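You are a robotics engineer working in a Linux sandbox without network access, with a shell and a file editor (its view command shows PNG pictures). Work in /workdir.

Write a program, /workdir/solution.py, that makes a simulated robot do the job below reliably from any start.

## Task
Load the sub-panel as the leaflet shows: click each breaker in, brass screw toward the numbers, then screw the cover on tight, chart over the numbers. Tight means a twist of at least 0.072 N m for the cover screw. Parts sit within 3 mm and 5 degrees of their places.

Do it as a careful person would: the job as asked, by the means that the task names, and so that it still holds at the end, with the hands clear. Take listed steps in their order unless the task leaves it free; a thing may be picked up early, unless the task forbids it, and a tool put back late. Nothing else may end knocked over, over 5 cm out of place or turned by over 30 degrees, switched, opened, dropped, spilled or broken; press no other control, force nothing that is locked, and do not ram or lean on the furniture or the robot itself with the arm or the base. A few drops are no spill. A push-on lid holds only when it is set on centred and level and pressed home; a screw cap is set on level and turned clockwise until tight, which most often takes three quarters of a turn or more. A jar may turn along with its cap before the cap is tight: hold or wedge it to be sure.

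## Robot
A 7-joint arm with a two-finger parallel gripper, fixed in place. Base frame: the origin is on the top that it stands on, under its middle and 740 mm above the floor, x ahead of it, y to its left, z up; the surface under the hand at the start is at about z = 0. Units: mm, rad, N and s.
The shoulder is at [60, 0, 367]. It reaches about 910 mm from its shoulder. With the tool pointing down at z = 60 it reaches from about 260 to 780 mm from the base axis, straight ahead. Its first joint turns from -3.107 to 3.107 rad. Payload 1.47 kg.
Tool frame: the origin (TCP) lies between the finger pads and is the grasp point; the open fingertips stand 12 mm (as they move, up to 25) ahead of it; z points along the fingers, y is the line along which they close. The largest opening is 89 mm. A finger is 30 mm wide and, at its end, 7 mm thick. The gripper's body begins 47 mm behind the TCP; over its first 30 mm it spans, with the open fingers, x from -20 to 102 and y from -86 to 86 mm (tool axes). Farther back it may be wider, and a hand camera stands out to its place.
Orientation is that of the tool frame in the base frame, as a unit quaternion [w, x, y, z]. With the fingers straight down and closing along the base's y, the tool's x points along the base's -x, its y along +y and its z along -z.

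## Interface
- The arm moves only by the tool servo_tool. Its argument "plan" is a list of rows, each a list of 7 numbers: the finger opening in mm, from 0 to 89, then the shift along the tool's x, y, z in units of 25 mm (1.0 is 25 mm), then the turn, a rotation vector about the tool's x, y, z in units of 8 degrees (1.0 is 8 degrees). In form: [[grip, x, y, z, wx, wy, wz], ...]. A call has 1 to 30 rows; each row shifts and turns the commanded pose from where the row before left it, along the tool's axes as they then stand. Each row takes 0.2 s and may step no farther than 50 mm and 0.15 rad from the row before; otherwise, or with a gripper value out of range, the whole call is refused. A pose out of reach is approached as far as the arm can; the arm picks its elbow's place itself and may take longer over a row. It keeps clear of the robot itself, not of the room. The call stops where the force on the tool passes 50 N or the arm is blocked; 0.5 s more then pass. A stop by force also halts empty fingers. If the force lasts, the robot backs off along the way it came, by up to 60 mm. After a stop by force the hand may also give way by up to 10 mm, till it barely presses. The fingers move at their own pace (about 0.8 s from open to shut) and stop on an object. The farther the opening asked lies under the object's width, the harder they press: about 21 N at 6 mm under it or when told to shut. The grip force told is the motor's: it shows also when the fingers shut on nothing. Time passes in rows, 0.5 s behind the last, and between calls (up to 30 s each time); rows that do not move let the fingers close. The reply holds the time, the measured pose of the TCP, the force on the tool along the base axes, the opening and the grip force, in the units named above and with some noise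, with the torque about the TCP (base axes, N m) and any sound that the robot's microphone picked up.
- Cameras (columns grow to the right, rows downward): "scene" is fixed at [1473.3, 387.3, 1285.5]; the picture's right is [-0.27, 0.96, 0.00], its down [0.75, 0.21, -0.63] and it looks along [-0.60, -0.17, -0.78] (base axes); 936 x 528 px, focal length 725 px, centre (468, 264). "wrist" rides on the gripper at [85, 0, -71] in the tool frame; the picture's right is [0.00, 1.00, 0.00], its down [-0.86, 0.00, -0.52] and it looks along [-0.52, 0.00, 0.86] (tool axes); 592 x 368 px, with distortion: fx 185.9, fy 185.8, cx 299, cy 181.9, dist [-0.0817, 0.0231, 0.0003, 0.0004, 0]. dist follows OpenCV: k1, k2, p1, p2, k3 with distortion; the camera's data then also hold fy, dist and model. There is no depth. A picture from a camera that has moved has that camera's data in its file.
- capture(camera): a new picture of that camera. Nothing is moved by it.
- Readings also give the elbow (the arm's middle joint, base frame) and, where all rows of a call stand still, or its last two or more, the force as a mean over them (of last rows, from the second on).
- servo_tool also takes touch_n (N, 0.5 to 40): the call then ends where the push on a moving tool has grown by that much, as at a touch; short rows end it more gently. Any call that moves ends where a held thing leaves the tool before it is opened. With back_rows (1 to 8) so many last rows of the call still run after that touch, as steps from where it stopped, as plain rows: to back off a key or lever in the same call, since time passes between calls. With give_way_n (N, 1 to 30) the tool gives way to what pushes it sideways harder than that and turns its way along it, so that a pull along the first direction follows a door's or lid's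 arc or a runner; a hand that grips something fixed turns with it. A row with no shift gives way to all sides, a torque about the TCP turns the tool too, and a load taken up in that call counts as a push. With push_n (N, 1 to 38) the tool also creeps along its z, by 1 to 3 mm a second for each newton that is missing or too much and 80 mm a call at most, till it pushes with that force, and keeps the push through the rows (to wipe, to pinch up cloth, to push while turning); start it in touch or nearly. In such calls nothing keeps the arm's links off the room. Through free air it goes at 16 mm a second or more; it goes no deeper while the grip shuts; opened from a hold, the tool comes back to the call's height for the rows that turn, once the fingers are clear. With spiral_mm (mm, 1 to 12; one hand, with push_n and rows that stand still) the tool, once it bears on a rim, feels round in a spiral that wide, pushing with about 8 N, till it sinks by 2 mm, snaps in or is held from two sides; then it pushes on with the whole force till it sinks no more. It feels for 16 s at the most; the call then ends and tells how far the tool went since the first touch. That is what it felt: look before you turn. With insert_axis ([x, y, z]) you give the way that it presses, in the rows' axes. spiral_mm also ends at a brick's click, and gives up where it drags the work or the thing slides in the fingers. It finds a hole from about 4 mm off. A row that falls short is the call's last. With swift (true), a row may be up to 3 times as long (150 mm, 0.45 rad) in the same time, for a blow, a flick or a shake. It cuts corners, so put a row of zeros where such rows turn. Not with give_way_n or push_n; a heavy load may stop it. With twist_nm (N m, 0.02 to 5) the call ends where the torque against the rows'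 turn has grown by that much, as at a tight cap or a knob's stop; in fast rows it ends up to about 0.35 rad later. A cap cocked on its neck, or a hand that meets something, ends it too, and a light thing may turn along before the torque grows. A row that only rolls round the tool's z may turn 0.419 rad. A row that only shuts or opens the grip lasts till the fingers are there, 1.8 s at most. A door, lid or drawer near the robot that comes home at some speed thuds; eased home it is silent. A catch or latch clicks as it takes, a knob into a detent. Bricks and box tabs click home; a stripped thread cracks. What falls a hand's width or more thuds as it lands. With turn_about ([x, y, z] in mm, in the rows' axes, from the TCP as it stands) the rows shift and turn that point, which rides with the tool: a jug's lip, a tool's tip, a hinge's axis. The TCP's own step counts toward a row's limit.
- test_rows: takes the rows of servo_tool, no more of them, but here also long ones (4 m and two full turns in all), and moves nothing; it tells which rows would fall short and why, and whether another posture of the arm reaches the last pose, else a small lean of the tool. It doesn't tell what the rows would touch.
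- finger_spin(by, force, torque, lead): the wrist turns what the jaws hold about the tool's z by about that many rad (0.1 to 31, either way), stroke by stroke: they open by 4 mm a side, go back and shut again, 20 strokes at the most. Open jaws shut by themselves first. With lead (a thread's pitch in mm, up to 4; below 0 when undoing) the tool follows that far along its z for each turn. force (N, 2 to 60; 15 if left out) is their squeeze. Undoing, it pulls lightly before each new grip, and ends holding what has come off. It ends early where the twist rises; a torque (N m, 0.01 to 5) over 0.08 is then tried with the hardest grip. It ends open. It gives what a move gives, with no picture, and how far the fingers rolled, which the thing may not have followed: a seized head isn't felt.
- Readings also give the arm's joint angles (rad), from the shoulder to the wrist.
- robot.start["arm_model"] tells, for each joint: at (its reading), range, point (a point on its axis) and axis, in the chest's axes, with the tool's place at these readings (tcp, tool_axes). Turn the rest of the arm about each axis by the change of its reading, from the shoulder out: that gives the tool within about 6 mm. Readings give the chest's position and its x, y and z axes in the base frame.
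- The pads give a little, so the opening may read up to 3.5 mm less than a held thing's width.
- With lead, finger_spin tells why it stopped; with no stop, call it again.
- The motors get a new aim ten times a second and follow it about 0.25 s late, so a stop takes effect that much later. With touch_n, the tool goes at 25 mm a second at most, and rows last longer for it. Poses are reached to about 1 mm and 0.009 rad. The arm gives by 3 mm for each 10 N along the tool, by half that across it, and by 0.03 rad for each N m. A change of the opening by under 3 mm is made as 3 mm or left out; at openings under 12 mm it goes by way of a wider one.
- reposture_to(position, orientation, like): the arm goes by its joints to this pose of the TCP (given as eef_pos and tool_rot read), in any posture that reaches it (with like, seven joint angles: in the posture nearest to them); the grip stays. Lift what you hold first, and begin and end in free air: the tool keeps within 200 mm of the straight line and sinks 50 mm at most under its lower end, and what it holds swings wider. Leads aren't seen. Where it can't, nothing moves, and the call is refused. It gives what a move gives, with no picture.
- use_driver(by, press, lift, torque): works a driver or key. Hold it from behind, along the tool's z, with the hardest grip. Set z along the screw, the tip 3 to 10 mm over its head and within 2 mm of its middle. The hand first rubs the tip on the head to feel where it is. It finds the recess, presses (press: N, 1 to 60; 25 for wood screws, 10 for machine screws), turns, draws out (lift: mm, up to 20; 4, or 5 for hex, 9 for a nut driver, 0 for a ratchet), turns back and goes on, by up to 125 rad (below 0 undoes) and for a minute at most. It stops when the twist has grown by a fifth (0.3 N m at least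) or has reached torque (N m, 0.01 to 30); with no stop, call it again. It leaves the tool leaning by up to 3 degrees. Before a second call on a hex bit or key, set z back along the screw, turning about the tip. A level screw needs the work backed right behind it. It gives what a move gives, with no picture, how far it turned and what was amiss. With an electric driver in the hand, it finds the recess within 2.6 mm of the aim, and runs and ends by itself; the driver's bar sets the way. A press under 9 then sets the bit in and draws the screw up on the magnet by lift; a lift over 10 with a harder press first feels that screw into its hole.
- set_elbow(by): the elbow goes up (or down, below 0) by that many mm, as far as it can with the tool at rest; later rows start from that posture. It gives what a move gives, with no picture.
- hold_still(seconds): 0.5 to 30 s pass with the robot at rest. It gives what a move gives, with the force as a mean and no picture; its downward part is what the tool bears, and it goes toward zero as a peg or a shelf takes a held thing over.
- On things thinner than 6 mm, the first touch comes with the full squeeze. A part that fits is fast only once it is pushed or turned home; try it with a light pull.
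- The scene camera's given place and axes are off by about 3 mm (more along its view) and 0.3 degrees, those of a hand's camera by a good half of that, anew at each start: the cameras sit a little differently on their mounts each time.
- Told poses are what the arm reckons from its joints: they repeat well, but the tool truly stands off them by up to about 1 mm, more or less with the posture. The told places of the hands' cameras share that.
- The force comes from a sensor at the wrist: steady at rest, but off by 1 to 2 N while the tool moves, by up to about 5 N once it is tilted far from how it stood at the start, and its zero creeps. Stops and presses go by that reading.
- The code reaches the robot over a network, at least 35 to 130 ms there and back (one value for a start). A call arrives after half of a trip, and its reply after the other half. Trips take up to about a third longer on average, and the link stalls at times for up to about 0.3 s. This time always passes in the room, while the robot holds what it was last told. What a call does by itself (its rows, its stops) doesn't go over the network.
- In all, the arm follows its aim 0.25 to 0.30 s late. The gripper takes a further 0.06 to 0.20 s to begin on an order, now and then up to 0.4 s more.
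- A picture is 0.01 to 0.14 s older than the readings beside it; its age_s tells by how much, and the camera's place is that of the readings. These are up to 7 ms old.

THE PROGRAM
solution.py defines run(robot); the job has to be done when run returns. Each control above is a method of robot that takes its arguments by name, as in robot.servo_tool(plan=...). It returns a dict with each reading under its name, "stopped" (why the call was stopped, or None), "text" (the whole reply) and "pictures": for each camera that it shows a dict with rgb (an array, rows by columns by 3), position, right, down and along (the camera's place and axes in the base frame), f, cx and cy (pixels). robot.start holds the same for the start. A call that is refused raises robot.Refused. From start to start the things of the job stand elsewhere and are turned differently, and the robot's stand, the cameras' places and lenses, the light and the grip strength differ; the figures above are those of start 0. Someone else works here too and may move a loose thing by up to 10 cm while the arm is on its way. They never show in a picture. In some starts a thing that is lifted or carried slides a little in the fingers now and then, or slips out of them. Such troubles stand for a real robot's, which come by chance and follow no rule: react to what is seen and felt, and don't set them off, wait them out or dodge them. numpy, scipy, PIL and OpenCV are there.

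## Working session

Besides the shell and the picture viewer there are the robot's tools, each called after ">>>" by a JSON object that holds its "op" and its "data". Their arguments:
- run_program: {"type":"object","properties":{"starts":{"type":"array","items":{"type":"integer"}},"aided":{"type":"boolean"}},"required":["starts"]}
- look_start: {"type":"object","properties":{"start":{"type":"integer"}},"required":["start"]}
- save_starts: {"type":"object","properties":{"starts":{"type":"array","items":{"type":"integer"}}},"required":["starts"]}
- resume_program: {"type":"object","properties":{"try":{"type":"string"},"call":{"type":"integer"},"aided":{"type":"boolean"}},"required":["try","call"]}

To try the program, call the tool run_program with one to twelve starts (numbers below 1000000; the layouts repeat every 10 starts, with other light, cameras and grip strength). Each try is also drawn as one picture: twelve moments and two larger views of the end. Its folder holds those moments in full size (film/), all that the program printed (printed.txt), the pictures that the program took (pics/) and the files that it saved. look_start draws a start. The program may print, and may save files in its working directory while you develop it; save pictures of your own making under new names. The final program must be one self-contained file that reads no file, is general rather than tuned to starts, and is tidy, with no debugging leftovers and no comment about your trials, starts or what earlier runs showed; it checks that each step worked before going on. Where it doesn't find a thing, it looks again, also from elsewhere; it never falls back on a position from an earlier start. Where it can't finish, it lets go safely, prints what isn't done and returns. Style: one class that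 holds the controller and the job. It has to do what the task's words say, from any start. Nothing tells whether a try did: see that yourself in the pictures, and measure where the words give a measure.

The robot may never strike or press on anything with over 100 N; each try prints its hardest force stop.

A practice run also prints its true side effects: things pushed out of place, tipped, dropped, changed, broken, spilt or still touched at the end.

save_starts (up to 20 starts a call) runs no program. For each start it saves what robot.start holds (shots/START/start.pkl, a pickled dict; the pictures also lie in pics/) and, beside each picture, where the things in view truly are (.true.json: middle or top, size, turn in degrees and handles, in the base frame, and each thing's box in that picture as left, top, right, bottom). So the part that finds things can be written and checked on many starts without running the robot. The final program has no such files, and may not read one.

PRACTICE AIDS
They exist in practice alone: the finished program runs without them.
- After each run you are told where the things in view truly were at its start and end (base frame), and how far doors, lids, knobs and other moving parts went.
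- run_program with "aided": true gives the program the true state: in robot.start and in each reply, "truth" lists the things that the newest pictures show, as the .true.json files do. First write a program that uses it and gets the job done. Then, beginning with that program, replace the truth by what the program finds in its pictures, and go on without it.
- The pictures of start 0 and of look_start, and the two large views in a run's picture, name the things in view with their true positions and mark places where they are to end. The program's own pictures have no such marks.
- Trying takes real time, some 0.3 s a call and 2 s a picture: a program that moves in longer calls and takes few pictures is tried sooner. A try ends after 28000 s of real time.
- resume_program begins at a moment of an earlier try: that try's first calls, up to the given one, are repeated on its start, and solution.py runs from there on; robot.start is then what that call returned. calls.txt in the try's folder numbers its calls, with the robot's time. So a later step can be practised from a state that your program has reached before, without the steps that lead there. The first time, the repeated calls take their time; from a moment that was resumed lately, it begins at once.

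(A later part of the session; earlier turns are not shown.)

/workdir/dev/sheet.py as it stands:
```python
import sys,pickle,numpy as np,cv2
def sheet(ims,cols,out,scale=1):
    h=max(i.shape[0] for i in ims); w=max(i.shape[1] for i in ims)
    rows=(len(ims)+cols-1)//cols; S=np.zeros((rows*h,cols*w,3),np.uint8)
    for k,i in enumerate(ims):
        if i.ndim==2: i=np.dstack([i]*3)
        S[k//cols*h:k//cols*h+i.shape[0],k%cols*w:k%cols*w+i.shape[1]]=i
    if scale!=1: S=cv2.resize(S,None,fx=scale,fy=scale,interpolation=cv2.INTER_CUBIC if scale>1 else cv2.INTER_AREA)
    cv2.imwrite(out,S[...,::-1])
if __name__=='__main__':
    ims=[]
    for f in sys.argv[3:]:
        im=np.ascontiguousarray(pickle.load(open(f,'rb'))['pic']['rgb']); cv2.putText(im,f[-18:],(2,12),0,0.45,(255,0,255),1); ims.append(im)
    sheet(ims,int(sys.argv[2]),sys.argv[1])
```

```bash
cd /workdir && cmp solution.py dev/final_v3.py && python3 -m py_compile solution.py && wc -l solution.py && grep -n -i -E "start [0-9]|trial|truth|open\(" solution.py | head
```

```text
2039 solution.py
993:        """A list of the breaker in any pose, if one is found by trial round a place."""
```

>>> {"op": "run_program", "data": {"starts": [240,241,242,243,244,245,246,247,248,249], "aided": false}}

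```text
start 240: the program ran to its end; ended at 1830 s after 1069 calls; force stops 0; side effects: none; picture: runs/063_start240/film.png
truly, at the start (base frame, mm): grey sub-panel middle [605.0, 89.0, 33.0], turned 45.0 degrees; sub-panel cover middle [741.0, 437.0, 29.0], turned 119.0 degrees; twenty amp breaker middle [294.0, -316.0, 12.0], turned -46.0 degrees; ground fault breaker middle [362.0, -12.0, 12.0], turned 56.0 degrees; ground fault breaker middle [339.0, 141.0, 12.0], turned 40.0 degrees; fifteen amp breaker middle [460.0, 206.0, 12.0], turned 157.0 degrees; twenty amp breaker middle [530.0, -163.0, 12.0], turned 58.0 degrees; fifteen amp breaker middle [357.0, -209.0, 12.0], turned -41.0 degrees; ground fault breaker middle [185.0, -74.0, 37.0], turned -30.0 degrees; fifteen amp breaker middle [268.0, 62.0, 12.0], turned 53.0 degrees; twenty amp breaker middle [463.0, -264.0, 12.0], turned 166.0 degrees; fifteen amp breaker middle [343.0, -111.0, 37.0], turned 43.0 degrees; cover screw middle [436.0, -345.0, 4.0], turned -75.0 degrees; cover screw middle [408.0, 82.0, 4.0], turned 0.0 degrees; leaflet middle [277.0, 314.0, 133.0], turned 43.0 degrees; cross screwdriver middle [727.0, -30.0, 15.0], turned 51.0 degrees
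truly, at the end (base frame, mm): grey sub-panel middle [605.0, 89.0, 33.0], turned 45.0 degrees; sub-panel cover middle [606.0, 89.0, 79.0], turned 45.0 degrees; twenty amp breaker middle [668.0, 151.0, 53.0], turned 45.0 degrees; ground fault breaker middle [560.0, 44.0, 53.0], turned 45.0 degrees; ground fault breaker middle [632.0, 116.0, 53.0], turned 45.0 degrees; fifteen amp breaker middle [614.0, 98.0, 53.0], turned 45.0 degrees; twenty amp breaker middle [596.0, 80.0, 53.0], turned 45.0 degrees; fifteen amp breaker middle [650.0, 134.0, 53.0], turned 45.0 degrees; ground fault breaker middle [542.0, 26.0, 53.0], turned 45.0 degrees; fifteen amp breaker middle [686.0, 169.0, 54.0], turned 45.0 degrees; twenty amp breaker middle [524.0, 8.0, 53.0], turned 45.0 degrees; fifteen amp breaker middle [578.0, 62.0, 53.0], turned 45.0 degrees; cover screw middle [670.0, 24.0, 63.0], turned -148.0 degrees
The sub-panel is loaded and its cover is screwed on tight.

start 241: the program ran to its end; ended at 1909 s after 1087 calls; force stops 0; side effects: none; picture: runs/063_start241/film.png
truly, at the start (base frame, mm): grey sub-panel middle [576.0, 122.0, 33.0], turned 45.0 degrees; sub-panel cover middle [741.0, 464.0, 29.0], turned 154.0 degrees; twenty amp breaker middle [301.0, -309.0, 12.0], turned 114.0 degrees; ground fault breaker middle [335.0, 136.0, 12.0], turned -14.0 degrees; ground fault breaker middle [459.0, -141.0, 12.0], turned -6.0 degrees; fifteen amp breaker middle [295.0, 29.0, 12.0], turned -134.0 degrees; twenty amp breaker middle [294.0, -142.0, 12.0], turned -121.0 degrees; fifteen amp breaker middle [501.0, -211.0, 12.0], turned -21.0 degrees; ground fault breaker middle [379.0, -45.0, 12.0], turned 98.0 degrees; fifteen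 amp breaker middle [407.0, 221.0, 12.0], turned -42.0 degrees; twenty amp breaker middle [434.0, -279.0, 12.0], turned 157.0 degrees; fifteen amp breaker middle [207.0, -191.0, 12.0], turned -160.0 degrees; cross screwdriver middle [661.0, -36.0, 15.0], turned 42.0 degrees
truly, at the end (base frame, mm): grey sub-panel middle [576.0, 122.0, 33.0], turned 45.0 degrees; sub-panel cover middle [576.0, 122.0, 79.0], turned 45.0 degrees; twenty amp breaker middle [495.0, 41.0, 53.0], turned 45.0 degrees; ground fault breaker middle [603.0, 149.0, 53.0], turned 45.0 degrees; ground fault breaker middle [531.0, 77.0, 53.0], turned 45.0 degrees; fifteen amp breaker middle [549.0, 95.0, 53.0], turned 45.0 degrees; twenty amp breaker middle [567.0, 113.0, 53.0], turned 45.0 degrees; fifteen amp breaker middle [621.0, 167.0, 53.0], turned 45.0 degrees; ground fault breaker middle [513.0, 59.0, 53.0], turned 45.0 degrees; fifteen amp breaker middle [657.0, 203.0, 53.0], turned 45.0 degrees; twenty amp breaker middle [639.0, 185.0, 53.0], turned 45.0 degrees; fifteen amp breaker middle [585.0, 131.0, 53.0], turned 45.0 degrees; cover screw middle [641.0, 57.0, 63.0], turned -153.0 degrees
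The sub-panel is loaded and its cover is screwed on tight.

start 242: the program ran to its end; ended at 1996 s after 1098 calls; force stops 0; side effects: none; picture: runs/063_start242/film.png
truly, at the start (base frame, mm): grey sub-panel middle [534.0, -184.0, 33.0], turned 95.0 degrees; sub-panel cover middle [895.0, -140.0, 26.0], turned -66.0 degrees; twenty amp breaker middle [4.0, -406.0, 12.0], turned 94.0 degrees; ground fault breaker middle [131.0, -453.0, 12.0], turned -86.0 degrees; ground fault breaker middle [331.0, -164.0, 12.0], turned -37.0 degrees; fifteen amp breaker middle [201.0, -140.0, 37.0], turned 0.0 degrees; twenty amp breaker middle [196.0, -43.0, 12.0], turned 3.0 degrees; fifteen amp breaker middle [217.0, -337.0, 12.0], turned 175.0 degrees; ground fault breaker middle [211.0, -234.0, 12.0], turned 178.0 degrees; fifteen amp breaker middle [331.0, -282.0, 12.0], turned 125.0 degrees; twenty amp breaker middle [108.0, -328.0, 37.0], turned 91.0 degrees; fifteen amp breaker middle [295.0, -401.0, 12.0], turned 2.0 degrees; cover screw middle [76.0, -205.0, 4.0], turned -54.0 degrees; cover screw middle [29.0, -321.0, 4.0], turned 131.0 degrees; cross screwdriver middle [473.0, -404.0, 15.0], turned 7.0 degrees
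truly, at the end (base frame, mm): grey sub-panel middle [534.0, -184.0, 33.0], turned 95.0 degrees; sub-panel cover middle [534.0, -184.0, 79.0], turned 95.0 degrees; twenty amp breaker middle [536.0, -197.0, 53.0], turned 95.0 degrees; ground fault breaker middle [540.0, -247.0, 53.0], turned 95.0 degrees; ground fault breaker middle [531.0, -146.0, 53.0], turned 95.0 degrees; fifteen amp breaker middle [538.0, -222.0, 53.0], turned 95.0 degrees; twenty amp breaker middle [527.0, -95.0, 53.0], turned 95.0 degrees; fifteen amp breaker middle [529.0, -121.0, 53.0], turned 95.0 degrees; ground fault breaker middle [542.0, -273.0, 53.0], turned 95.0 degrees; fifteen amp breaker middle [524.0, -70.0, 53.0], turned 95.0 degrees; twenty amp breaker middle [545.0, -298.0, 53.0], turned 95.0 degrees; fifteen amp breaker middle [533.0, -171.0, 53.0], turned 95.0 degrees; cover screw middle [626.0, -176.0, 63.0], turned 44.0 degrees; cross screwdriver middle [474.0, -403.0, 15.0], turned 7.0 degrees
The sub-panel is loaded and its cover is screwed on tight.

start 243: the program ran to its end; ended at 1892 s after 1031 calls; force stops 0; side effects: none; picture: runs/063_start243/film.png
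truly, at the start (base frame, mm): grey sub-panel middle [605.0, 18.0, 33.0], turned 45.0 degrees; sub-panel cover middle [812.0, 270.0, 29.0], turned -58.0 degrees; twenty amp breaker middle [510.0, -275.0, 12.0], turned -71.0 degrees; ground fault breaker middle [326.0, -431.0, 12.0], turned -120.0 degrees; ground fault breaker middle [354.0, -70.0, 12.0], turned -60.0 degrees; fifteen amp breaker middle [216.0, -258.0, 37.0], turned 130.0 degrees; twenty amp breaker middle [440.0, 138.0, 12.0], turned 77.0 degrees; fifteen amp breaker middle [289.0, -316.0, 12.0], turned -51.0 degrees; ground fault breaker middle [444.0, -151.0, 12.0], turned -24.0 degrees; fifteen amp breaker middle [339.0, 62.0, 12.0], turned 105.0 degrees; twenty amp breaker middle [450.0, -382.0, 12.0], turned -84.0 degrees; fifteen amp breaker middle [326.0, -214.0, 12.0], turned -38.0 degrees; cover screw middle [360.0, -275.0, 4.0], turned 46.0 degrees; cover screw middle [397.0, 5.0, 4.0], turned -72.0 degrees; leaflet middle [319.0, 293.0, 133.0], turned 46.0 degrees
truly, at the end (base frame, mm): grey sub-panel middle [605.0, 18.0, 33.0], turned 45.0 degrees; sub-panel cover middle [606.0, 17.0, 79.0], turned 45.0 degrees; twenty amp breaker middle [524.0, -63.0, 53.0], turned 45.0 degrees; ground fault breaker middle [542.0, -45.0, 53.0], turned 45.0 degrees; ground fault breaker middle [560.0, -27.0, 53.0], turned 45.0 degrees; fifteen amp breaker middle [578.0, -9.0, 53.0], turned 45.0 degrees; twenty amp breaker middle [668.0, 81.0, 53.0], turned 45.0 degrees; fifteen amp breaker middle [650.0, 63.0, 53.0], turned 45.0 degrees; ground fault breaker middle [632.0, 45.0, 53.0], turned 45.0 degrees; fifteen amp breaker middle [614.0, 27.0, 53.0], turned 45.0 degrees; twenty amp breaker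 middle [596.0, 9.0, 53.0], turned 45.0 degrees; fifteen amp breaker middle [686.0, 99.0, 53.0], turned 45.0 degrees; cover screw middle [670.0, -47.0, 63.0], turned -148.0 degrees
The sub-panel is loaded and its cover is screwed on tight.

start 244: the program ran to its end; ended at 2400 s after 1356 calls; force stops 0; side effects: none; picture: runs/063_start244/film.png
truly, at the start (base frame, mm): grey sub-panel middle [573.0, 119.0, 33.0], turned 44.0 degrees; sub-panel cover middle [756.0, 476.0, 29.0], turned 44.0 degrees; twenty amp breaker middle [357.0, -172.0, 12.0], turned -21.0 degrees; ground fault breaker middle [260.0, 35.0, 12.0], turned -55.0 degrees; ground fault breaker middle [213.0, -181.0, 12.0], turned 135.0 degrees; fifteen amp breaker middle [545.0, -181.0, 12.0], turned 171.0 degrees; twenty amp breaker middle [465.0, -92.0, 12.0], turned -134.0 degrees; fifteen amp breaker middle [437.0, -143.0, 37.0], turned 43.0 degrees; ground fault breaker middle [472.0, 278.0, 12.0], turned 179.0 degrees; fifteen amp breaker middle [380.0, -20.0, 12.0], turned -93.0 degrees; twenty amp breaker middle [256.0, -293.0, 12.0], turned 67.0 degrees; fifteen amp breaker middle [295.0, -83.0, 12.0], turned -115.0 degrees; cover screw middle [320.0, -161.0, 4.0], turned 163.0 degrees; cover screw middle [323.0, 156.0, 4.0], turned -24.0 degrees
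truly, at the end (base frame, mm): grey sub-panel middle [574.0, 119.0, 33.0], turned 44.0 degrees; sub-panel cover middle [573.0, 119.0, 79.0], turned 44.0 degrees; twenty amp breaker middle [638.0, 180.0, 53.0], turned 44.0 degrees; ground fault breaker middle [510.0, 58.0, 53.0], turned 44.0 degrees; ground fault breaker middle [528.0, 75.0, 53.0], turned 44.0 degrees; fifteen amp breaker middle [583.0, 128.0, 53.0], turned 44.0 degrees; twenty amp breaker middle [565.0, 110.0, 53.0], turned 44.0 degrees; fifteen amp breaker middle [546.0, 93.0, 53.0], turned 44.0 degrees; ground fault breaker middle [602.0, 145.0, 53.0], turned 44.0 degrees; fifteen amp breaker middle [656.0, 198.0, 53.0], turned 44.0 degrees; twenty amp breaker middle [491.0, 40.0, 53.0], turned 44.0 degrees; fifteen amp breaker middle [620.0, 163.0, 53.0], turned 44.0 degrees; cover screw middle [637.0, 52.0, 63.0], turned -132.0 degrees
The sub-panel is loaded and its cover is screwed on tight.

start 245: the program ran to its end; ended at 1926 s after 1125 calls; force stops 1, the hardest at 50 N; side effects: none; picture: runs/063_start245/film.png
truly, at the start (base frame, mm): grey sub-panel middle [605.0, 18.0, 33.0], turned 45.0 degrees; sub-panel cover middle [749.0, 326.0, 29.0], turned -46.0 degrees; twenty amp breaker middle [352.0, -429.0, 12.0], turned -29.0 degrees; ground fault breaker middle [348.0, -80.0, 12.0], turned 35.0 degrees; ground fault breaker middle [523.0, -220.0, 12.0], turned -58.0 degrees; fifteen amp breaker middle [365.0, 57.0, 12.0], turned -159.0 degrees; twenty amp breaker middle [473.0, -348.0, 12.0], turned -48.0 degrees; fifteen amp breaker middle [281.0, -356.0, 12.0], turned 49.0 degrees; ground fault breaker middle [564.0, 250.0, 12.0], turned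 46.0 degrees; fifteen amp breaker middle [489.0, 187.0, 12.0], turned 54.0 degrees; twenty amp breaker middle [429.0, -272.0, 12.0], turned 132.0 degrees; fifteen amp breaker middle [349.0, -241.0, 12.0], turned 121.0 degrees; cover screw middle [413.0, 87.0, 4.0], turned -174.0 degrees; leaflet middle [318.0, 260.0, 133.0], turned 41.0 degrees; cross screwdriver middle [682.0, -121.0, 15.0], turned 38.0 degrees
truly, at the end (base frame, mm): grey sub-panel middle [605.0, 18.0, 33.0], turned 45.0 degrees; sub-panel cover middle [605.0, 17.0, 79.0], turned 45.0 degrees; twenty amp breaker middle [524.0, -63.0, 53.0], turned 45.0 degrees; ground fault breaker middle [542.0, -45.0, 53.0], turned 44.0 degrees; ground fault breaker middle [632.0, 45.0, 53.0], turned 45.0 degrees; fifteen amp breaker middle [686.0, 98.0, 53.0], turned 45.0 degrees; twenty amp breaker middle [596.0, 9.0, 53.0], turned 45.0 degrees; fifteen amp breaker middle [578.0, -9.0, 53.0], turned 45.0 degrees; ground fault breaker middle [560.0, -27.0, 53.0], turned 45.0 degrees; fifteen amp breaker middle [614.0, 27.0, 53.0], turned 45.0 degrees; twenty amp breaker middle [668.0, 81.0, 53.0], turned 45.0 degrees; fifteen amp breaker middle [650.0, 63.0, 53.0], turned 45.0 degrees; cover screw middle [670.0, -47.0, 63.0], turned -126.0 degrees; cross screwdriver middle [682.0, -122.0, 15.0], turned 38.0 degrees
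The sub-panel is loaded and its cover is screwed on tight.

start 246: the program ran to its end; ended at 1781 s after 961 calls; force stops 0; side effects: none; picture: runs/063_start246/film.png
truly, at the start (base frame, mm): grey sub-panel middle [603.0, 31.0, 33.0], turned 43.0 degrees; sub-panel cover middle [792.0, 365.0, 29.0], turned 153.0 degrees; twenty amp breaker middle [512.0, -278.0, 12.0], turned 16.0 degrees; ground fault breaker middle [246.0, -252.0, 12.0], turned 144.0 degrees; ground fault breaker middle [477.0, -163.0, 37.0], turned 119.0 degrees; fifteen amp breaker middle [338.0, 26.0, 12.0], turned 94.0 degrees; twenty amp breaker middle [349.0, -464.0, 12.0], turned 53.0 degrees; fifteen amp breaker middle [417.0, -108.0, 12.0], turned 35.0 degrees; ground fault breaker middle [503.0, 195.0, 12.0], turned -75.0 degrees; fifteen amp breaker middle [217.0, -49.0, 12.0], turned -95.0 degrees; twenty amp breaker middle [444.0, -358.0, 12.0], turned -11.0 degrees; fifteen amp breaker middle [390.0, -231.0, 12.0], turned 121.0 degrees; cover screw middle [325.0, -375.0, 4.0], turned 61.0 degrees; cover screw middle [314.0, -174.0, 4.0], turned 130.0 degrees; cross screwdriver middle [700.0, -116.0, 15.0], turned 59.0 degrees
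truly, at the end (base frame, mm): grey sub-panel middle [604.0, 31.0, 33.0], turned 43.0 degrees; sub-panel cover middle [603.0, 31.0, 79.0], turned 43.0 degrees; twenty amp breaker middle [669.0, 92.0, 53.0], turned 43.0 degrees; ground fault breaker middle [557.0, -12.0, 53.0], turned 43.0 degrees; ground fault breaker middle [538.0, -29.0, 53.0], turned 43.0 degrees; fifteen amp breaker middle [613.0, 40.0, 53.0], turned 43.0 degrees; twenty amp breaker middle [594.0, 23.0, 53.0], turned 43.0 degrees; fifteen amp breaker middle [650.0, 75.0, 53.0], turned 43.0 degrees; ground fault breaker middle [631.0, 57.0, 53.0], turned 43.0 degrees; fifteen amp breaker middle [687.0, 109.0, 53.0], turned 43.0 degrees; twenty amp breaker middle [520.0, -47.0, 53.0], turned 43.0 degrees; fifteen amp breaker middle [576.0, 5.0, 53.0], turned 43.0 degrees; cover screw middle [666.0, -36.0, 63.0], turned -146.0 degrees
The sub-panel is loaded and its cover is screwed on tight.

start 247: the program ran to its end; ended at 1788 s after 973 calls; force stops 0; side effects: none; picture: runs/063_start247/film.png
truly, at the start (base frame, mm): grey sub-panel middle [600.0, 30.0, 33.0], turned 42.0 degrees; sub-panel cover middle [833.0, 232.0, 29.0], turned 131.0 degrees; twenty amp breaker middle [439.0, -351.0, 12.0], turned 99.0 degrees; ground fault breaker middle [294.0, -276.0, 37.0], turned 50.0 degrees; ground fault breaker middle [547.0, -203.0, 37.0], turned 52.0 degrees; fifteen amp breaker middle [442.0, -145.0, 12.0], turned 36.0 degrees; twenty amp breaker middle [279.0, 20.0, 12.0], turned 52.0 degrees; fifteen amp breaker middle [472.0, -249.0, 37.0], turned 43.0 degrees; ground fault breaker middle [531.0, 241.0, 12.0], turned -11.0 degrees; fifteen amp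 breaker middle [263.0, -323.0, 12.0], turned 52.0 degrees; twenty amp breaker middle [538.0, -301.0, 12.0], turned 13.0 degrees; fifteen amp breaker middle [346.0, -197.0, 12.0], turned -85.0 degrees; cover screw middle [413.0, 58.0, 4.0], turned -159.0 degrees; cover screw middle [333.0, -363.0, 4.0], turned -164.0 degrees; cross screwdriver middle [673.0, -111.0, 15.0], turned 42.0 degrees
truly, at the end (base frame, mm): grey sub-panel middle [601.0, 30.0, 33.0], turned 42.0 degrees; sub-panel cover middle [600.0, 30.0, 79.0], turned 42.0 degrees; twenty amp breaker middle [516.0, -47.0, 53.0], turned 42.0 degrees; ground fault breaker middle [554.0, -13.0, 53.0], turned 42.0 degrees; ground fault breaker middle [535.0, -30.0, 53.0], turned 42.0 degrees; fifteen amp breaker middle [685.0, 107.0, 53.0], turned 42.0 degrees; twenty amp breaker middle [667.0, 90.0, 53.0], turned 42.0 degrees; fifteen amp breaker middle [573.0, 4.0, 53.0], turned 42.0 degrees; ground fault breaker middle [629.0, 55.0, 53.0], turned 42.0 degrees; fifteen amp breaker middle [610.0, 38.0, 53.0], turned 42.0 degrees; twenty amp breaker middle [591.0, 21.0, 53.0], turned 42.0 degrees; fifteen amp breaker middle [648.0, 73.0, 53.0], turned 42.0 degrees; cover screw middle [663.0, -38.0, 63.0], turned -142.0 degrees; cross screwdriver middle [674.0, -110.0, 15.0], turned 43.0 degrees
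The sub-panel is loaded and its cover is screwed on tight.

start 248: the program ran to its end; ended at 1832 s after 1049 calls; force stops 0; side effects: none; picture: runs/063_start248/film.png
truly, at the start (base frame, mm): grey sub-panel middle [614.0, 119.0, 33.0], turned -44.0 degrees; sub-panel cover middle [817.0, 369.0, 28.0], turned -69.0 degrees; twenty amp breaker middle [360.0, -431.0, 12.0], turned 105.0 degrees; ground fault breaker middle [576.0, -258.0, 12.0], turned -72.0 degrees; ground fault breaker middle [343.0, -240.0, 12.0], turned -86.0 degrees; fifteen amp breaker middle [292.0, -51.0, 37.0], turned 24.0 degrees; twenty amp breaker middle [447.0, -358.0, 12.0], turned 43.0 degrees; fifteen amp breaker middle [511.0, -253.0, 12.0], turned 107.0 degrees; ground fault breaker middle [248.0, -330.0, 12.0], turned -123.0 degrees; fifteen amp breaker middle [425.0, -138.0, 12.0], turned 16.0 degrees; twenty amp breaker middle [568.0, -82.0, 12.0], turned -42.0 degrees; fifteen amp breaker middle [474.0, 6.0, 12.0], turned 76.0 degrees; cover screw middle [345.0, 104.0, 4.0], turned -150.0 degrees; cover screw middle [532.0, -163.0, 3.0], turned 178.0 degrees; leaflet middle [291.0, 239.0, 133.0], turned 49.0 degrees; cross screwdriver middle [700.0, -100.0, 15.0], turned 41.0 degrees
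truly, at the end (base frame, mm): grey sub-panel middle [615.0, 119.0, 33.0], turned -44.0 degrees; sub-panel cover middle [614.0, 118.0, 79.0], turned -44.0 degrees; twenty amp breaker middle [606.0, 127.0, 53.0], turned -44.0 degrees; ground fault breaker middle [642.0, 92.0, 53.0], turned -44.0 degrees; ground fault breaker middle [551.0, 180.0, 53.0], turned -44.0 degrees; fifteen amp breaker middle [587.0, 145.0, 53.0], turned -44.0 degrees; twenty amp breaker middle [532.0, 198.0, 53.0], turned -44.0 degrees; fifteen amp breaker middle [661.0, 75.0, 53.0], turned -44.0 degrees; ground fault breaker middle [569.0, 162.0, 53.0], turned -44.0 degrees; fifteen amp breaker middle [697.0, 39.0, 53.0], turned -44.0 degrees; twenty amp breaker middle [679.0, 57.0, 53.0], turned -44.0 degrees; fifteen amp breaker middle [624.0, 110.0, 53.0], turned -44.0 degrees; cover screw middle [678.0, 185.0, 63.0], turned 102.0 degrees
The sub-panel is loaded and its cover is screwed on tight.

start 249: the program ran to its end; ended at 1956 s after 1104 calls; force stops 0; side effects: none; picture: runs/063_start249/film.png
truly, at the start (base frame, mm): grey sub-panel middle [534.0, 88.0, 33.0], turned 45.0 degrees; sub-panel cover middle [795.0, 377.0, 26.0], turned 123.0 degrees; twenty amp breaker middle [278.0, -340.0, 12.0], turned -122.0 degrees; ground fault breaker middle [128.0, -190.0, 12.0], turned -123.0 degrees; ground fault breaker middle [518.0, -191.0, 12.0], turned 81.0 degrees; fifteen amp breaker middle [305.0, -200.0, 12.0], turned -133.0 degrees; twenty amp breaker middle [298.0, -41.0, 12.0], turned -81.0 degrees; fifteen amp breaker middle [339.0, 128.0, 12.0], turned -48.0 degrees; ground fault breaker middle [195.0, 42.0, 12.0], turned -98.0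 degrees; fifteen amp breaker middle [452.0, 252.0, 12.0], turned 133.0 degrees; twenty amp breaker middle [431.0, -264.0, 12.0], turned 112.0 degrees; fifteen amp breaker middle [398.0, -104.0, 12.0], turned 147.0 degrees; cover screw middle [391.0, -201.0, 4.0], turned 32.0 degrees; cover screw middle [220.0, -209.0, 4.0], turned -87.0 degrees; cross screwdriver middle [659.0, -26.0, 15.0], turned 53.0 degrees
truly, at the end (base frame, mm): grey sub-panel middle [534.0, 88.0, 33.0], turned 45.0 degrees; sub-panel cover middle [533.0, 89.0, 79.0], turned 45.0 degrees; twenty amp breaker middle [453.0, 8.0, 53.0], turned 45.0 degrees; ground fault breaker middle [489.0, 44.0, 53.0], turned 45.0 degrees; ground fault breaker middle [471.0, 26.0, 53.0], turned 45.0 degrees; fifteen amp breaker middle [507.0, 62.0, 53.0], turned 45.0 degrees; twenty amp breaker middle [597.0, 151.0, 53.0], turned 45.0 degrees; fifteen amp breaker middle [543.0, 97.0, 53.0], turned 45.0 degrees; ground fault breaker middle [561.0, 115.0, 53.0], turned 45.0 degrees; fifteen amp breaker middle [579.0, 133.0, 53.0], turned 45.0 degrees; twenty amp breaker middle [525.0, 79.0, 53.0], turned 45.0 degrees; fifteen amp breaker middle [615.0, 169.0, 53.0], turned 45.0 degrees
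The sub-panel is loaded and its cover is screwed on tight.
```

```bash
cd /workdir && ls runs/063_start240 runs/063_start249 && cat runs/063_start240/printed.txt && head -c 1500 runs/063_start240/calls.txt && wc -l runs/063_start240/calls.txt && grep -n -i -c click runs/063_start24*/calls.txt
```

```text
runs/063_start240:
calls.txt
film
film.png
pics
printed.txt
solution.py

runs/063_start249:
calls.txt
film
film.png
pics
printed.txt
solution.py
The sub-panel is loaded and its cover is screwed on tight.
1 1.0 s servo_tool
2 4.2 s reposture_to
3 5.7 s reposture_to
4 6.5 s servo_tool
5 7.5 s hold_still
6 7.6 s capture
7 9.3 s reposture_to
8 10.3 s hold_still
9 10.4 s capture
10 11.9 s reposture_to
11 13.0 s hold_still
12 13.1 s capture
13 14.6 s reposture_to
14 15.7 s hold_still
15 15.8 s capture
16 17.1 s reposture_to
17 18.2 s hold_still
18 18.3 s capture
19 20.6 s reposture_to
20 21.7 s hold_still
21 21.8 s capture
22 31.6 s reposture_to
23 32.7 s hold_still
24 32.7 s capture
25 34.6 s reposture_to
26 35.7 s hold_still
27 35.8 s capture
28 42.1 s reposture_to
29 43.2 s hold_still
30 43.3 s capture
31 45.0 s reposture_to
32 46.0 s hold_still
33 46.1 s capture
34 63.2 s reposture_to
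35 64.3 s hold_still
36 64.4 s capture
37 67.6 s servo_tool
38 71.0 s reposture_to
39 73.4 s servo_tool
40 74.2 s servo_tool
41 76.0 s servo_tool
42 77.8 s servo_tool
43 80.6 s servo_tool
44 83.4 s servo_tool
45 86.2 s servo_tool
46 87.3 s set_elbow
47 88.4 s hold_still
48 88.5 s capture
49 89.3 s servo_tool
50 90.5 s servo_tool
51 92.4 s servo_tool
52 93.4 s servo_tool
53 94.6 s servo_tool
54 97.4 s reposture_to
55 98.4 s hold_still
56 98.5 s capture
57 99.5 s servo_tool
58 100.8 s reposture_to
59 103.2 s servo_tool
60 103.9 s servo_tool
61 105.6 s servo_tool
62 107.0 s servo_tool
63 108.1 s reposture_to
64 109.0 s reposture_to
65 110.2 s reposture_to
66 111.3 s reposture_to
67 112.4 s hold_still
68 112.5 s capture
69 113.4 s servo_tool
70 116.0 s servo_tool
71 116.8 s servo_tool
72 117.6 s servo1067 runs/063_start240/calls.txt
runs/063_start240/calls.txt:0
runs/063_start241/calls.txt:0
runs/063_start242/calls.txt:0
runs/063_start243/calls.txt:0
runs/063_start244/calls.txt:0
runs/063_start245/calls.txt:0
runs/063_start246/calls.txt:0
runs/063_start247/calls.txt:0
runs/063_start248/calls.txt:0
runs/063_start249/calls.txt:0
```

View /workdir/runs/063_start249/film.png

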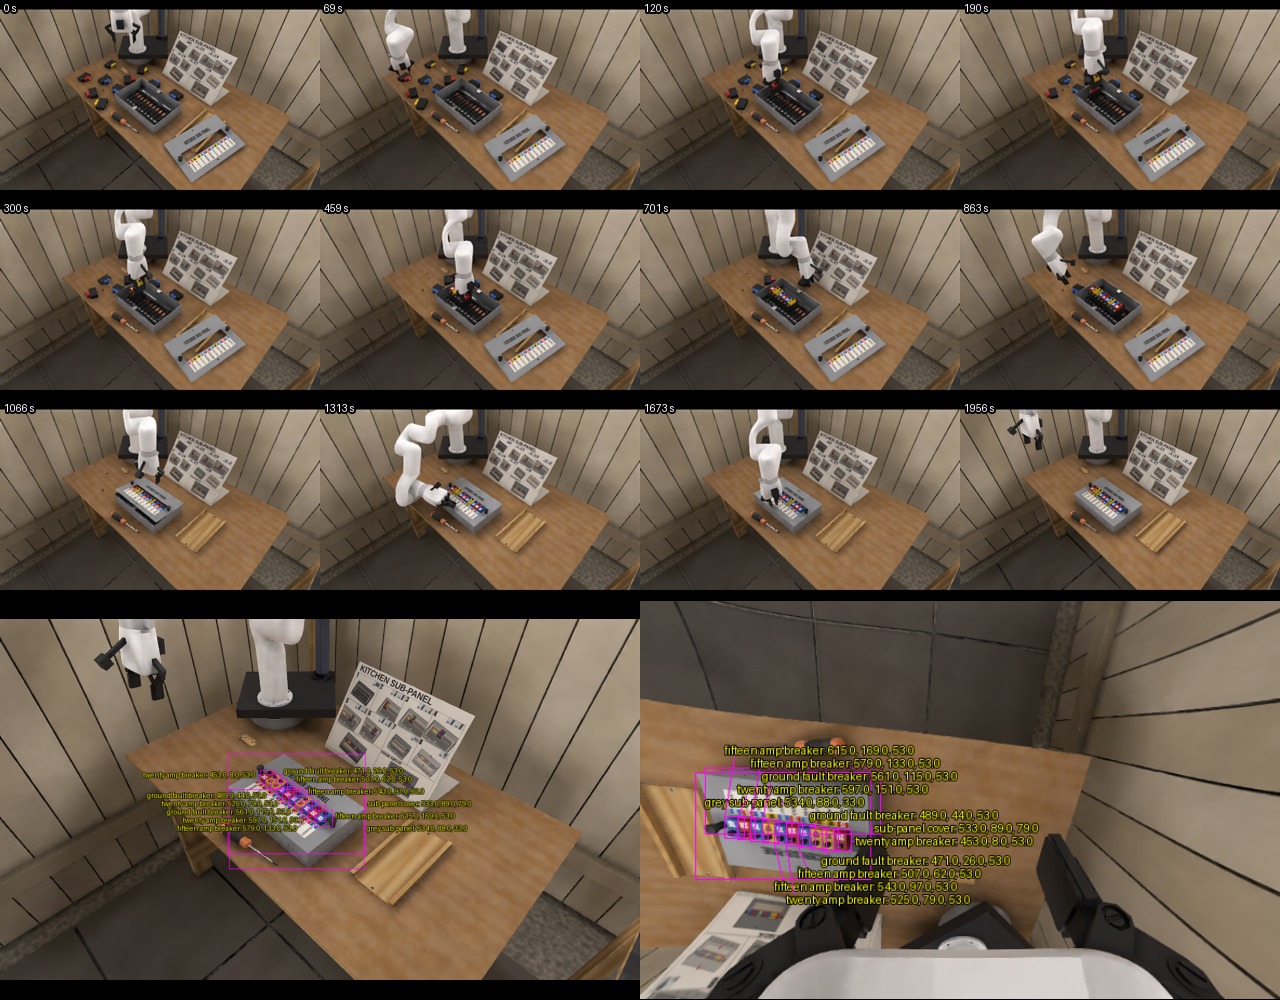

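```bash
cd /workdir && cat src/f_breakers*
```

```text
    # ---------------------------------------------------------------------------------- breakers

    def choose_breaker(self):
        """A fallen breaker or the easiest one for the next slot, or else one that hems it in."""
        def effort(breaker, without=()):
            costs = self.pick_costs(breaker, GRIPS, without)[1]
            steep = np.array([grip.pose[2, 2] > -0.49 for grip in GRIPS])
            return min(costs[:2].min() - 3, (costs + 4 * steep).min())

        fitting = [breaker for breaker in self.breakers if breaker.colour == ORDER[self.filled]]
        if not fitting:
            raise Setback(f"no {ORDER[self.filled]} breaker is in sight")
        askew = [breaker for breaker in self.breakers if breaker.rest == "askew"]
        for wanted in (min(some, key=effort) for some in (askew, fitting) if some):
            near = sorted(self.breakers, key=lambda other: np.linalg.norm(
                carry(other.pose, 32 * Z) - carry(wanted.pose, 32 * Z)))
            for count in range(1, 5):
                if np.isfinite(effort(wanted, near[:count])):
                    free = [breaker for breaker in near[:count][::-1] if np.isfinite(effort(breaker))]
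                    if free:
                        return free[0]
        raise Setback("no way to take the breaker")

    def inspect(self, breaker):
        """Looks closely at a breaker and its neighbours; gives the view."""
        middle = carry(breaker.pose, 32 * Z)
        view = self.look(middle, 190, without=[breaker])
        for other in self.breakers:
            place, before = carry(other.pose, 32 * Z), other.pose
            near = np.linalg.norm(place - middle) < 130
            plain = self.shown([view], None, carry(before, BREAKER_CORNERS[:16]), [other]) > 0.9
            if other.rest != "askew" and (other is breaker or near and plain):
                agreement = self.fit_breaker([view], other)
                self.log("inspect", other.colour, other.rest, agreement, other.sure,
                         carry(other.pose, 32 * Z) - place)
                if agreement < (0.55 if other is breaker else 0.25):
                    self.doubted.append(place)
                    raise Setback("a breaker is not where it was")
                if other is not breaker:
                    other.pose = before
        return view

    @staticmethod
    def places(breaker, stance, bare):
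        """Poses in which a breaker would rest in that stance on bare table, the nearest first."""
        here = carry(breaker.pose, 32 * Z) * [1, 1, 0]
        spots = here + np.array(list(product(range(-360, 361, 20), range(-360, 361, 20), [0])))
        spots = spots[np.abs(np.linalg.norm(spots - BASE, axis=1) - 450) < 190]
        spots = spots[np.argsort(np.linalg.norm(spots - here, axis=1))]
        poses = np.array([shift(spot) for spot in spots[bare(spots)]]).reshape(-1, 1, 4, 4)
        poses = (poses @ [turn(Z * k * 30 * DEG) for k in range(12)]).reshape(-1, 4, 4)
        x, y, _ = carry(stance, BREAKER_CORNERS).T
        foot = list(product(np.arange(x.min() - 5, x.max() + 8, 5), np.arange(y.min() - 5, y.max() + 8, 5), [0]))
        return poses[bare(carry(poses, foot)).all(axis=1)][:1500] @ stance if len(poses) else poses

    def best_place(self, breaker, grip, joints, places, sequels):
        """The best place to set a breaker down at for one of the next grips: its cost, it and a posture."""
        load = box_balls(BREAKER, 12.5, inverse(grip.pose)) + [0, 0, 0, 8]
        room = self.hand_room(places @ grip.pose, grip.opening, [breaker], load)
        costs = np.linalg.norm(places[:, :3, 3] - breaker.pose[:3, 3], axis=1) / 400 + 10 / np.maximum(room, 1e-3)
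        costs += np.maximum(160 - self.inland(carry(places, 32 * Z)), 0) ** 2 / 2500
        some = np.argsort(costs + self.random.random(len(places)))[:70]
        postures, strain = self.grip_costs(places[some] @ grip.pose, grip.opening, [breaker], load, 5, joints)
        best = np.argsort(costs[some] + strain)[:10]
        places = places[some[best]]
        later = [self.grip_costs(places @ sequel.pose, sequel.opening, [breaker], None, 6)[1] for sequel in sequels]
        costs = (costs[some] + strain)[best] + np.min(later, axis=0)
        return costs.min(), places[costs.argmin()], postures[best[costs.argmin()]]

    def plan_setting(self, breaker, view):
        """How to take a breaker and where to set it down: upright, or else where it is freer."""
        joints, costs = self.pick_costs(breaker, GRIPS)
        bare = self.bare_table(view, breaker)
        stances = sorted(((rest, RESTS[rest] @ turn(Z * half)) for rest in ("lying", "on end") for half in (0, np.pi)),
                         key=lambda pair: -pair[1][2, :3] @ breaker.pose[2, :3])
        for rest, stance in [("upright", np.eye(4))] + stances:
            sequels = [grip for grip in GRIPS if max(grip.pose[2, 2], (stance @ grip.pose)[2, 2]) < -0.55]
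            sequels = sequels[:2 if rest == "upright" else 4]
            places, plans = self.places(breaker, stance, bare), []
            for k in np.argsort(costs)[:np.isfinite(costs).sum() if len(places) else 0]:
                if len(plans) < 3 and (stance @ GRIPS[k].pose)[2, 2] < -0.49:
                    cost, *where = self.best_place(breaker, GRIPS[k], joints[k], places, sequels)
                    plans += [(costs[k] + cost, k, where)] if np.isfinite(cost) else []
            if plans:
                _, k, where = min(plans, key=lambda plan: plan[0])
                return GRIPS[k], joints[k], rest, *where
        return None

    def refit_held(self, view):
        """Sees how the breaker sits in the fingers now."""
        breaker = self.held
        if not self.holding():
            raise Setback("the breaker has slipped out")
        breaker.pose = view.tool @ breaker.in_hand
        parts = [("black", BREAKER[0]), (breaker.colour, BREAKER[1])]
        agreement = self.fit([view], breaker, parts, (0.6, 0.3, 2.5, 0.01, 0.015, 0.005),
                             view.tool @ shift(15 * Z), reach=8)
        self.log("held", agreement, (inverse(view.tool @ breaker.in_hand) @ breaker.pose)[:3, 3])
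        if agreement > 0.45:
            self.keep(inverse(view.tool) @ breaker.pose)

    def set_anew(self, breaker, view):
        """Takes a breaker and sets it down so that it is a step nearer to being seated."""
        plan = self.plan_setting(breaker, view) or self.plan_setting(
            breaker, self.look(carry(breaker.pose, 32 * Z), 380))
        if not plan:
            raise Setback("no place to set the breaker down")
        grip, joints, rest, place, posture = plan
        self.log("set", rest, np.arccos(-grip.pose[2, 2]) / DEG, grip.width, place[:2, 3])
        self.take(breaker, grip, joints)
        above = shift(25 * Z) @ place @ inverse(breaker.in_hand)
        self.travel(above, self.solve(above[None], posture[None])[0][0])
        self.refit_held(self.snap())
        self.set_down(place, early=5.5)
        breaker.pose, breaker.rest = place, rest

    def fill(self, count):
        """Notes how many slots hold their breakers."""
        self.filled = count
        self.panel.boxes = PANEL + [tuple(np.add(box, np.repeat([x, 0, FLOOR], 2)))
                                    for x in SLOTS[:count] for box in BREAKER]

    def press_home(self):
        """Pushes on the head of each breaker that may have come loose, clear of its toggle."""
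        for _ in range(30):
            self.unsure = self.unsure[:self.filled]
            if not self.unsure:
                return
            head = [self.unsure[-1], -16, FLOOR + BREAKER[1][5] + fingertip(0)]
            poses = np.array([self.panel.pose @ downward(head, heading) for heading in (np.pi / 2, -np.pi / 2)])
            tool = poses[self.travel_best(shift(45 * Z) @ poses, np.zeros(2))]
            self.set_grip(0)
            self.move(shift(9 * Z) @ tool, step=10, touch=2)
            self.settle(shift(6 * Z) @ tool)
            if not self.move(shift(-3 * Z) @ tool, step=0.7, touch=2):
                raise Setback("a breaker has left its slot")
            self.log("press", head[0], (self.pose - tool)[:3, 3])
            self.unsure.remove(head[0])
            for force in (12, 28, 1):
                self.press(force, self.plumb(), rows=5)
            self.log("pressed", (self.pose - tool)[:3, 3])
            self.move(shift(45 * Z) @ self.pose)
        raise Setback("the breakers do not stay fast")

    def clicks_in(self):
        """Pushes the held breaker home; tells whether it clicked or withstands a light pull."""
        for force in (28, 36, 28):
            if "snap" in str(self.press(force, rows=8).get("heard")):
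                return True
            self.press(2)
            if self.move(shift(5 * Z) @ self.aim, step=1, touch=5):
                return True
            self.move(shift(-10 * Z) @ self.aim, step=1.5, touch=4)
        return False

    def seat(self, breaker):
        """Clicks the held breaker into the next slot."""
        def over(height, aside=0.0):
            return self.panel.pose @ shift(SLOTS[self.filled] + aside, 0, FLOOR + height) @ inverse(breaker.in_hand)

        self.travel(over(90, 3))
        view = self.snap()
        self.refit_held(view)
        if self.fit_panel([view], (3, 3, 0, 0, 0, 0.02), reach=5) < 0.35:
            raise Setback("the panel is not where it was")
        self.move(over(75, 3))
        if self.move(over(24, 3), step=10, touch=5):
            raise Setback("the breaker met something over its slot")
        self.settle(over(20, 0.6))
        self.move(shift(-23 * Z) @ self.aim, step=1.5, touch=4)
        self.log("touch", (inverse(over(0)) @ self.pose)[:3, 3])
        if self.pose[2, 3] - over(0)[2, 3] > 11:
            self.press(10, spiral_mm=3)
            self.log("spiral", (inverse(over(0)) @ self.pose)[:3, 3], self.reply.get("heard"))
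        if not self.clicks_in():
            raise Setback("the breaker did not click in")
        self.log("push", (inverse(over(0)) @ self.pose)[:3, 3], self.reply["ft_force"], self.reply.get("heard"))
        self.press(2)
        self.breakers = [other for other in self.breakers if other is not breaker]
        self.fill(self.filled + 1)
        self.release(70)

    def load_slot(self, number):
        """Stands a breaker of the right colour up, takes it from above and seats it."""
        for _ in range(12):
            self.press_home()
            if self.filled >= number:
                return
            breaker = self.choose_breaker()
            view = self.inspect(breaker)
            joints, costs = self.pick_costs(breaker, GRIPS[:2])
            slot = self.panel.pose @ shift(SLOTS[self.filled], 0, FLOOR)
            costs += [self.postures(slot @ grip.pose, near)[1][0] for grip, near in zip(GRIPS, joints)]
            if breaker.colour == ORDER[self.filled] and breaker.rest == "upright" and np.isfinite(costs.min()):
                if breaker.sure < 0.4:
                    raise Setback("the brass screw does not show")
                self.take(breaker, GRIPS[costs.argmin()], joints[costs.argmin()])
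                self.seat(breaker)
                continue
            try:
                self.set_anew(breaker, view)
            except Unreachable:
                if self.held:
                    raise
        raise Setback("the breaker would not stand where it can be taken")
```

```bash
cd /workdir && ls runs/063_start249/pics | tail -8; ls runs/063_start249/film; tail -30 runs/063_start249/calls.txt; cat dev/pics.py; cat src/z_run*
```

```text
805_wrist.json
805_wrist.png
808_wrist.json
808_wrist.png
878_wrist.json
878_wrist.png
881_wrist.json
881_wrist.png
00_0s.png
01_69s.png
02_120s.png
03_190s.png
04_300s.png
05_459s.png
06_701s.png
07_863s.png
08_1066s.png
09_1313s.png
10_1673s.png
11_1956s.png
1074 1915.7 s servo_tool
1075 1917.1 s servo_tool
1076 1918.5 s servo_tool
1077 1920.0 s servo_tool
1078 1921.4 s servo_tool
1079 1922.9 s servo_tool
1080 1923.9 s servo_tool
1081 1924.9 s servo_tool
1082 1926.0 s servo_tool
1083 1927.4 s servo_tool
1084 1929.6 s servo_tool
1085 1932.6 s servo_tool
1086 1935.0 s servo_tool
1087 1937.5 s servo_tool
1088 1938.3 s servo_tool
1089 1939.1 s servo_tool
1090 1940.4 s servo_tool
1091 1942.4 s servo_tool
1092 1943.5 s servo_tool
1093 1944.9 s servo_tool
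1094 1946.3 s servo_tool
1095 1947.3 s servo_tool
1096 1949.2 s reposture_to
1097 1950.2 s servo_tool
1098 1951.2 s hold_still
1099 1951.3 s capture
1100 1952.5 s hold_still
1101 1955.2 s reposture_to
1102 1956.3 s hold_still
1103 1956.4 s capture
import sys,cv2,os,numpy as np
from sheet import sheet
d=f'/workdir/runs/{sys.argv[1]}'; ims=[]
caps=[int(l.split()[0]) for l in open(d+'/calls.txt') if 'capture' in l]
fs=sorted((f for f in os.listdir(d+'/pics') if f.endswith('wrist.png')),key=lambda f:int(f.split('_')[0]))[1:]
for n in sys.argv[3:]:
    k=caps.index(int(n)) if int(n)>0 else int(n)
    im=np.ascontiguousarray(cv2.imread(d+'/pics/'+fs[k])[...,::-1]); cv2.putText(im,n,(2,12),0,0.45,(255,0,255),1); ims.append(im)
sheet(ims,int(sys.argv[2]),'/workdir/v/a.png',scale=min(2,1700/592/int(sys.argv[2])))

    # ----------------------------------------------------------------------------------- the job

    def log(self, *items):
        print(f"{self.reply['t']:.0f}", *(np.round(item, 2) if isinstance(item, (float, list, np.ndarray))
                                          else item for item in items))

    def make_room(self):
        """Shifts the hand, step by step, to where it and the arm have room."""
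        ways = unit([way for way in product((-1, 0, 1), (-1, 0, 1), (0, 1)) if any(way)])
        for _ in range(10):
            poses = np.array([self.aim] + [shift(12 * way) @ self.aim for way in ways])
            joints, reached = self.solve(poses, np.tile(self.joints, (len(poses), 1)))
            room = np.minimum(self.hand_room(poses, self.grip), self.arm_room(joints)) - 100 * ~reached
            if room[0] > 25 or not room.argmax() or self.move(poses[room.argmax()], touch=8):
                return

    def recover(self):
        """After a setback: takes back or lowers what the hand still holds, and draws the hand clear."""
        self.aim = self.pose.copy()
        self.rest()
        if self.holding() and self.tries % 3 < 2:
            with suppress(Setback):
                self.put_back()
        if self.held and self.opening > 2:
            self.move(shift(-self.pose[2, 3] * Z) @ self.aim, step=4, touch=4)
            self.release(0)
        if self.held:
            self.held.pose = self.pose @ self.held.in_hand
        self.held, self.load = None, np.zeros((0, 4))
        if self.pose[2, 3] < 130 and self.hand_room(self.pose, self.grip) < 25:
            self.draw_back(touch=8)
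        self.make_room()

    def attempt(self, step, *arguments):
        """Carries a step out; where it fails, looks at things afresh and tries again."""
        self.shunned = []
        for self.tries in range(8):
            try:
                if self.tries:
                    self.recover()
                    if step != self.survey:
                        self.look_again()
                return step(*arguments)
            except (Setback, self.robot.Refused) as setback:
                trouble = setback
                self.log("SETBACK", setback)
        raise Setback(trouble)

    def withdraw(self):
        """Lets go of whatever is held and takes the hand up, clear of everything."""
        self.tries = 0
        for step in (self.recover, lambda: self.overview(NEAR_STATIONS[1:2])):
            try:
                step()
            except (Setback, self.robot.Refused) as setback:
                print(f"While withdrawing the hand: {setback}.")

    def work(self):
        """Does the job step by step, and tells what is left undone if a step cannot be done."""
        sides = {"upper": 1, "lower": -1}
        steps = [("find the things", self.survey)]
        steps += [(f"click breaker {number} in", self.load_slot, number) for number in range(1, len(ORDER) + 1)]
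        steps += [("lay the cover on", self.cover_panel), ("make sure of the breakers", self.press_home)]
        steps += [(f"{verb} the {name} screw", step, side) for (verb, step), (name, side) in product(
            (("start", self.start_screw), ("run down", self.run_down), ("tighten", self.tighten)), sides.items())]
        steps += [("put the driver back", self.return_driver), ("make sure of the breakers", self.press_home)]
        for count, (_, *step) in enumerate(steps):
            if count < self.checkpoint(count): continue
            try:
                self.attempt(*step)
            except Setback as setback:
                print(f"Stopped, as {setback}. Not done: {'; '.join(name for name, *_ in steps[count:])}.")
                break
        else:
            print("The sub-panel is loaded and its cover is screwed on tight.")
        self.withdraw()


def run(robot):
    SubPanelJob(robot).work()
```

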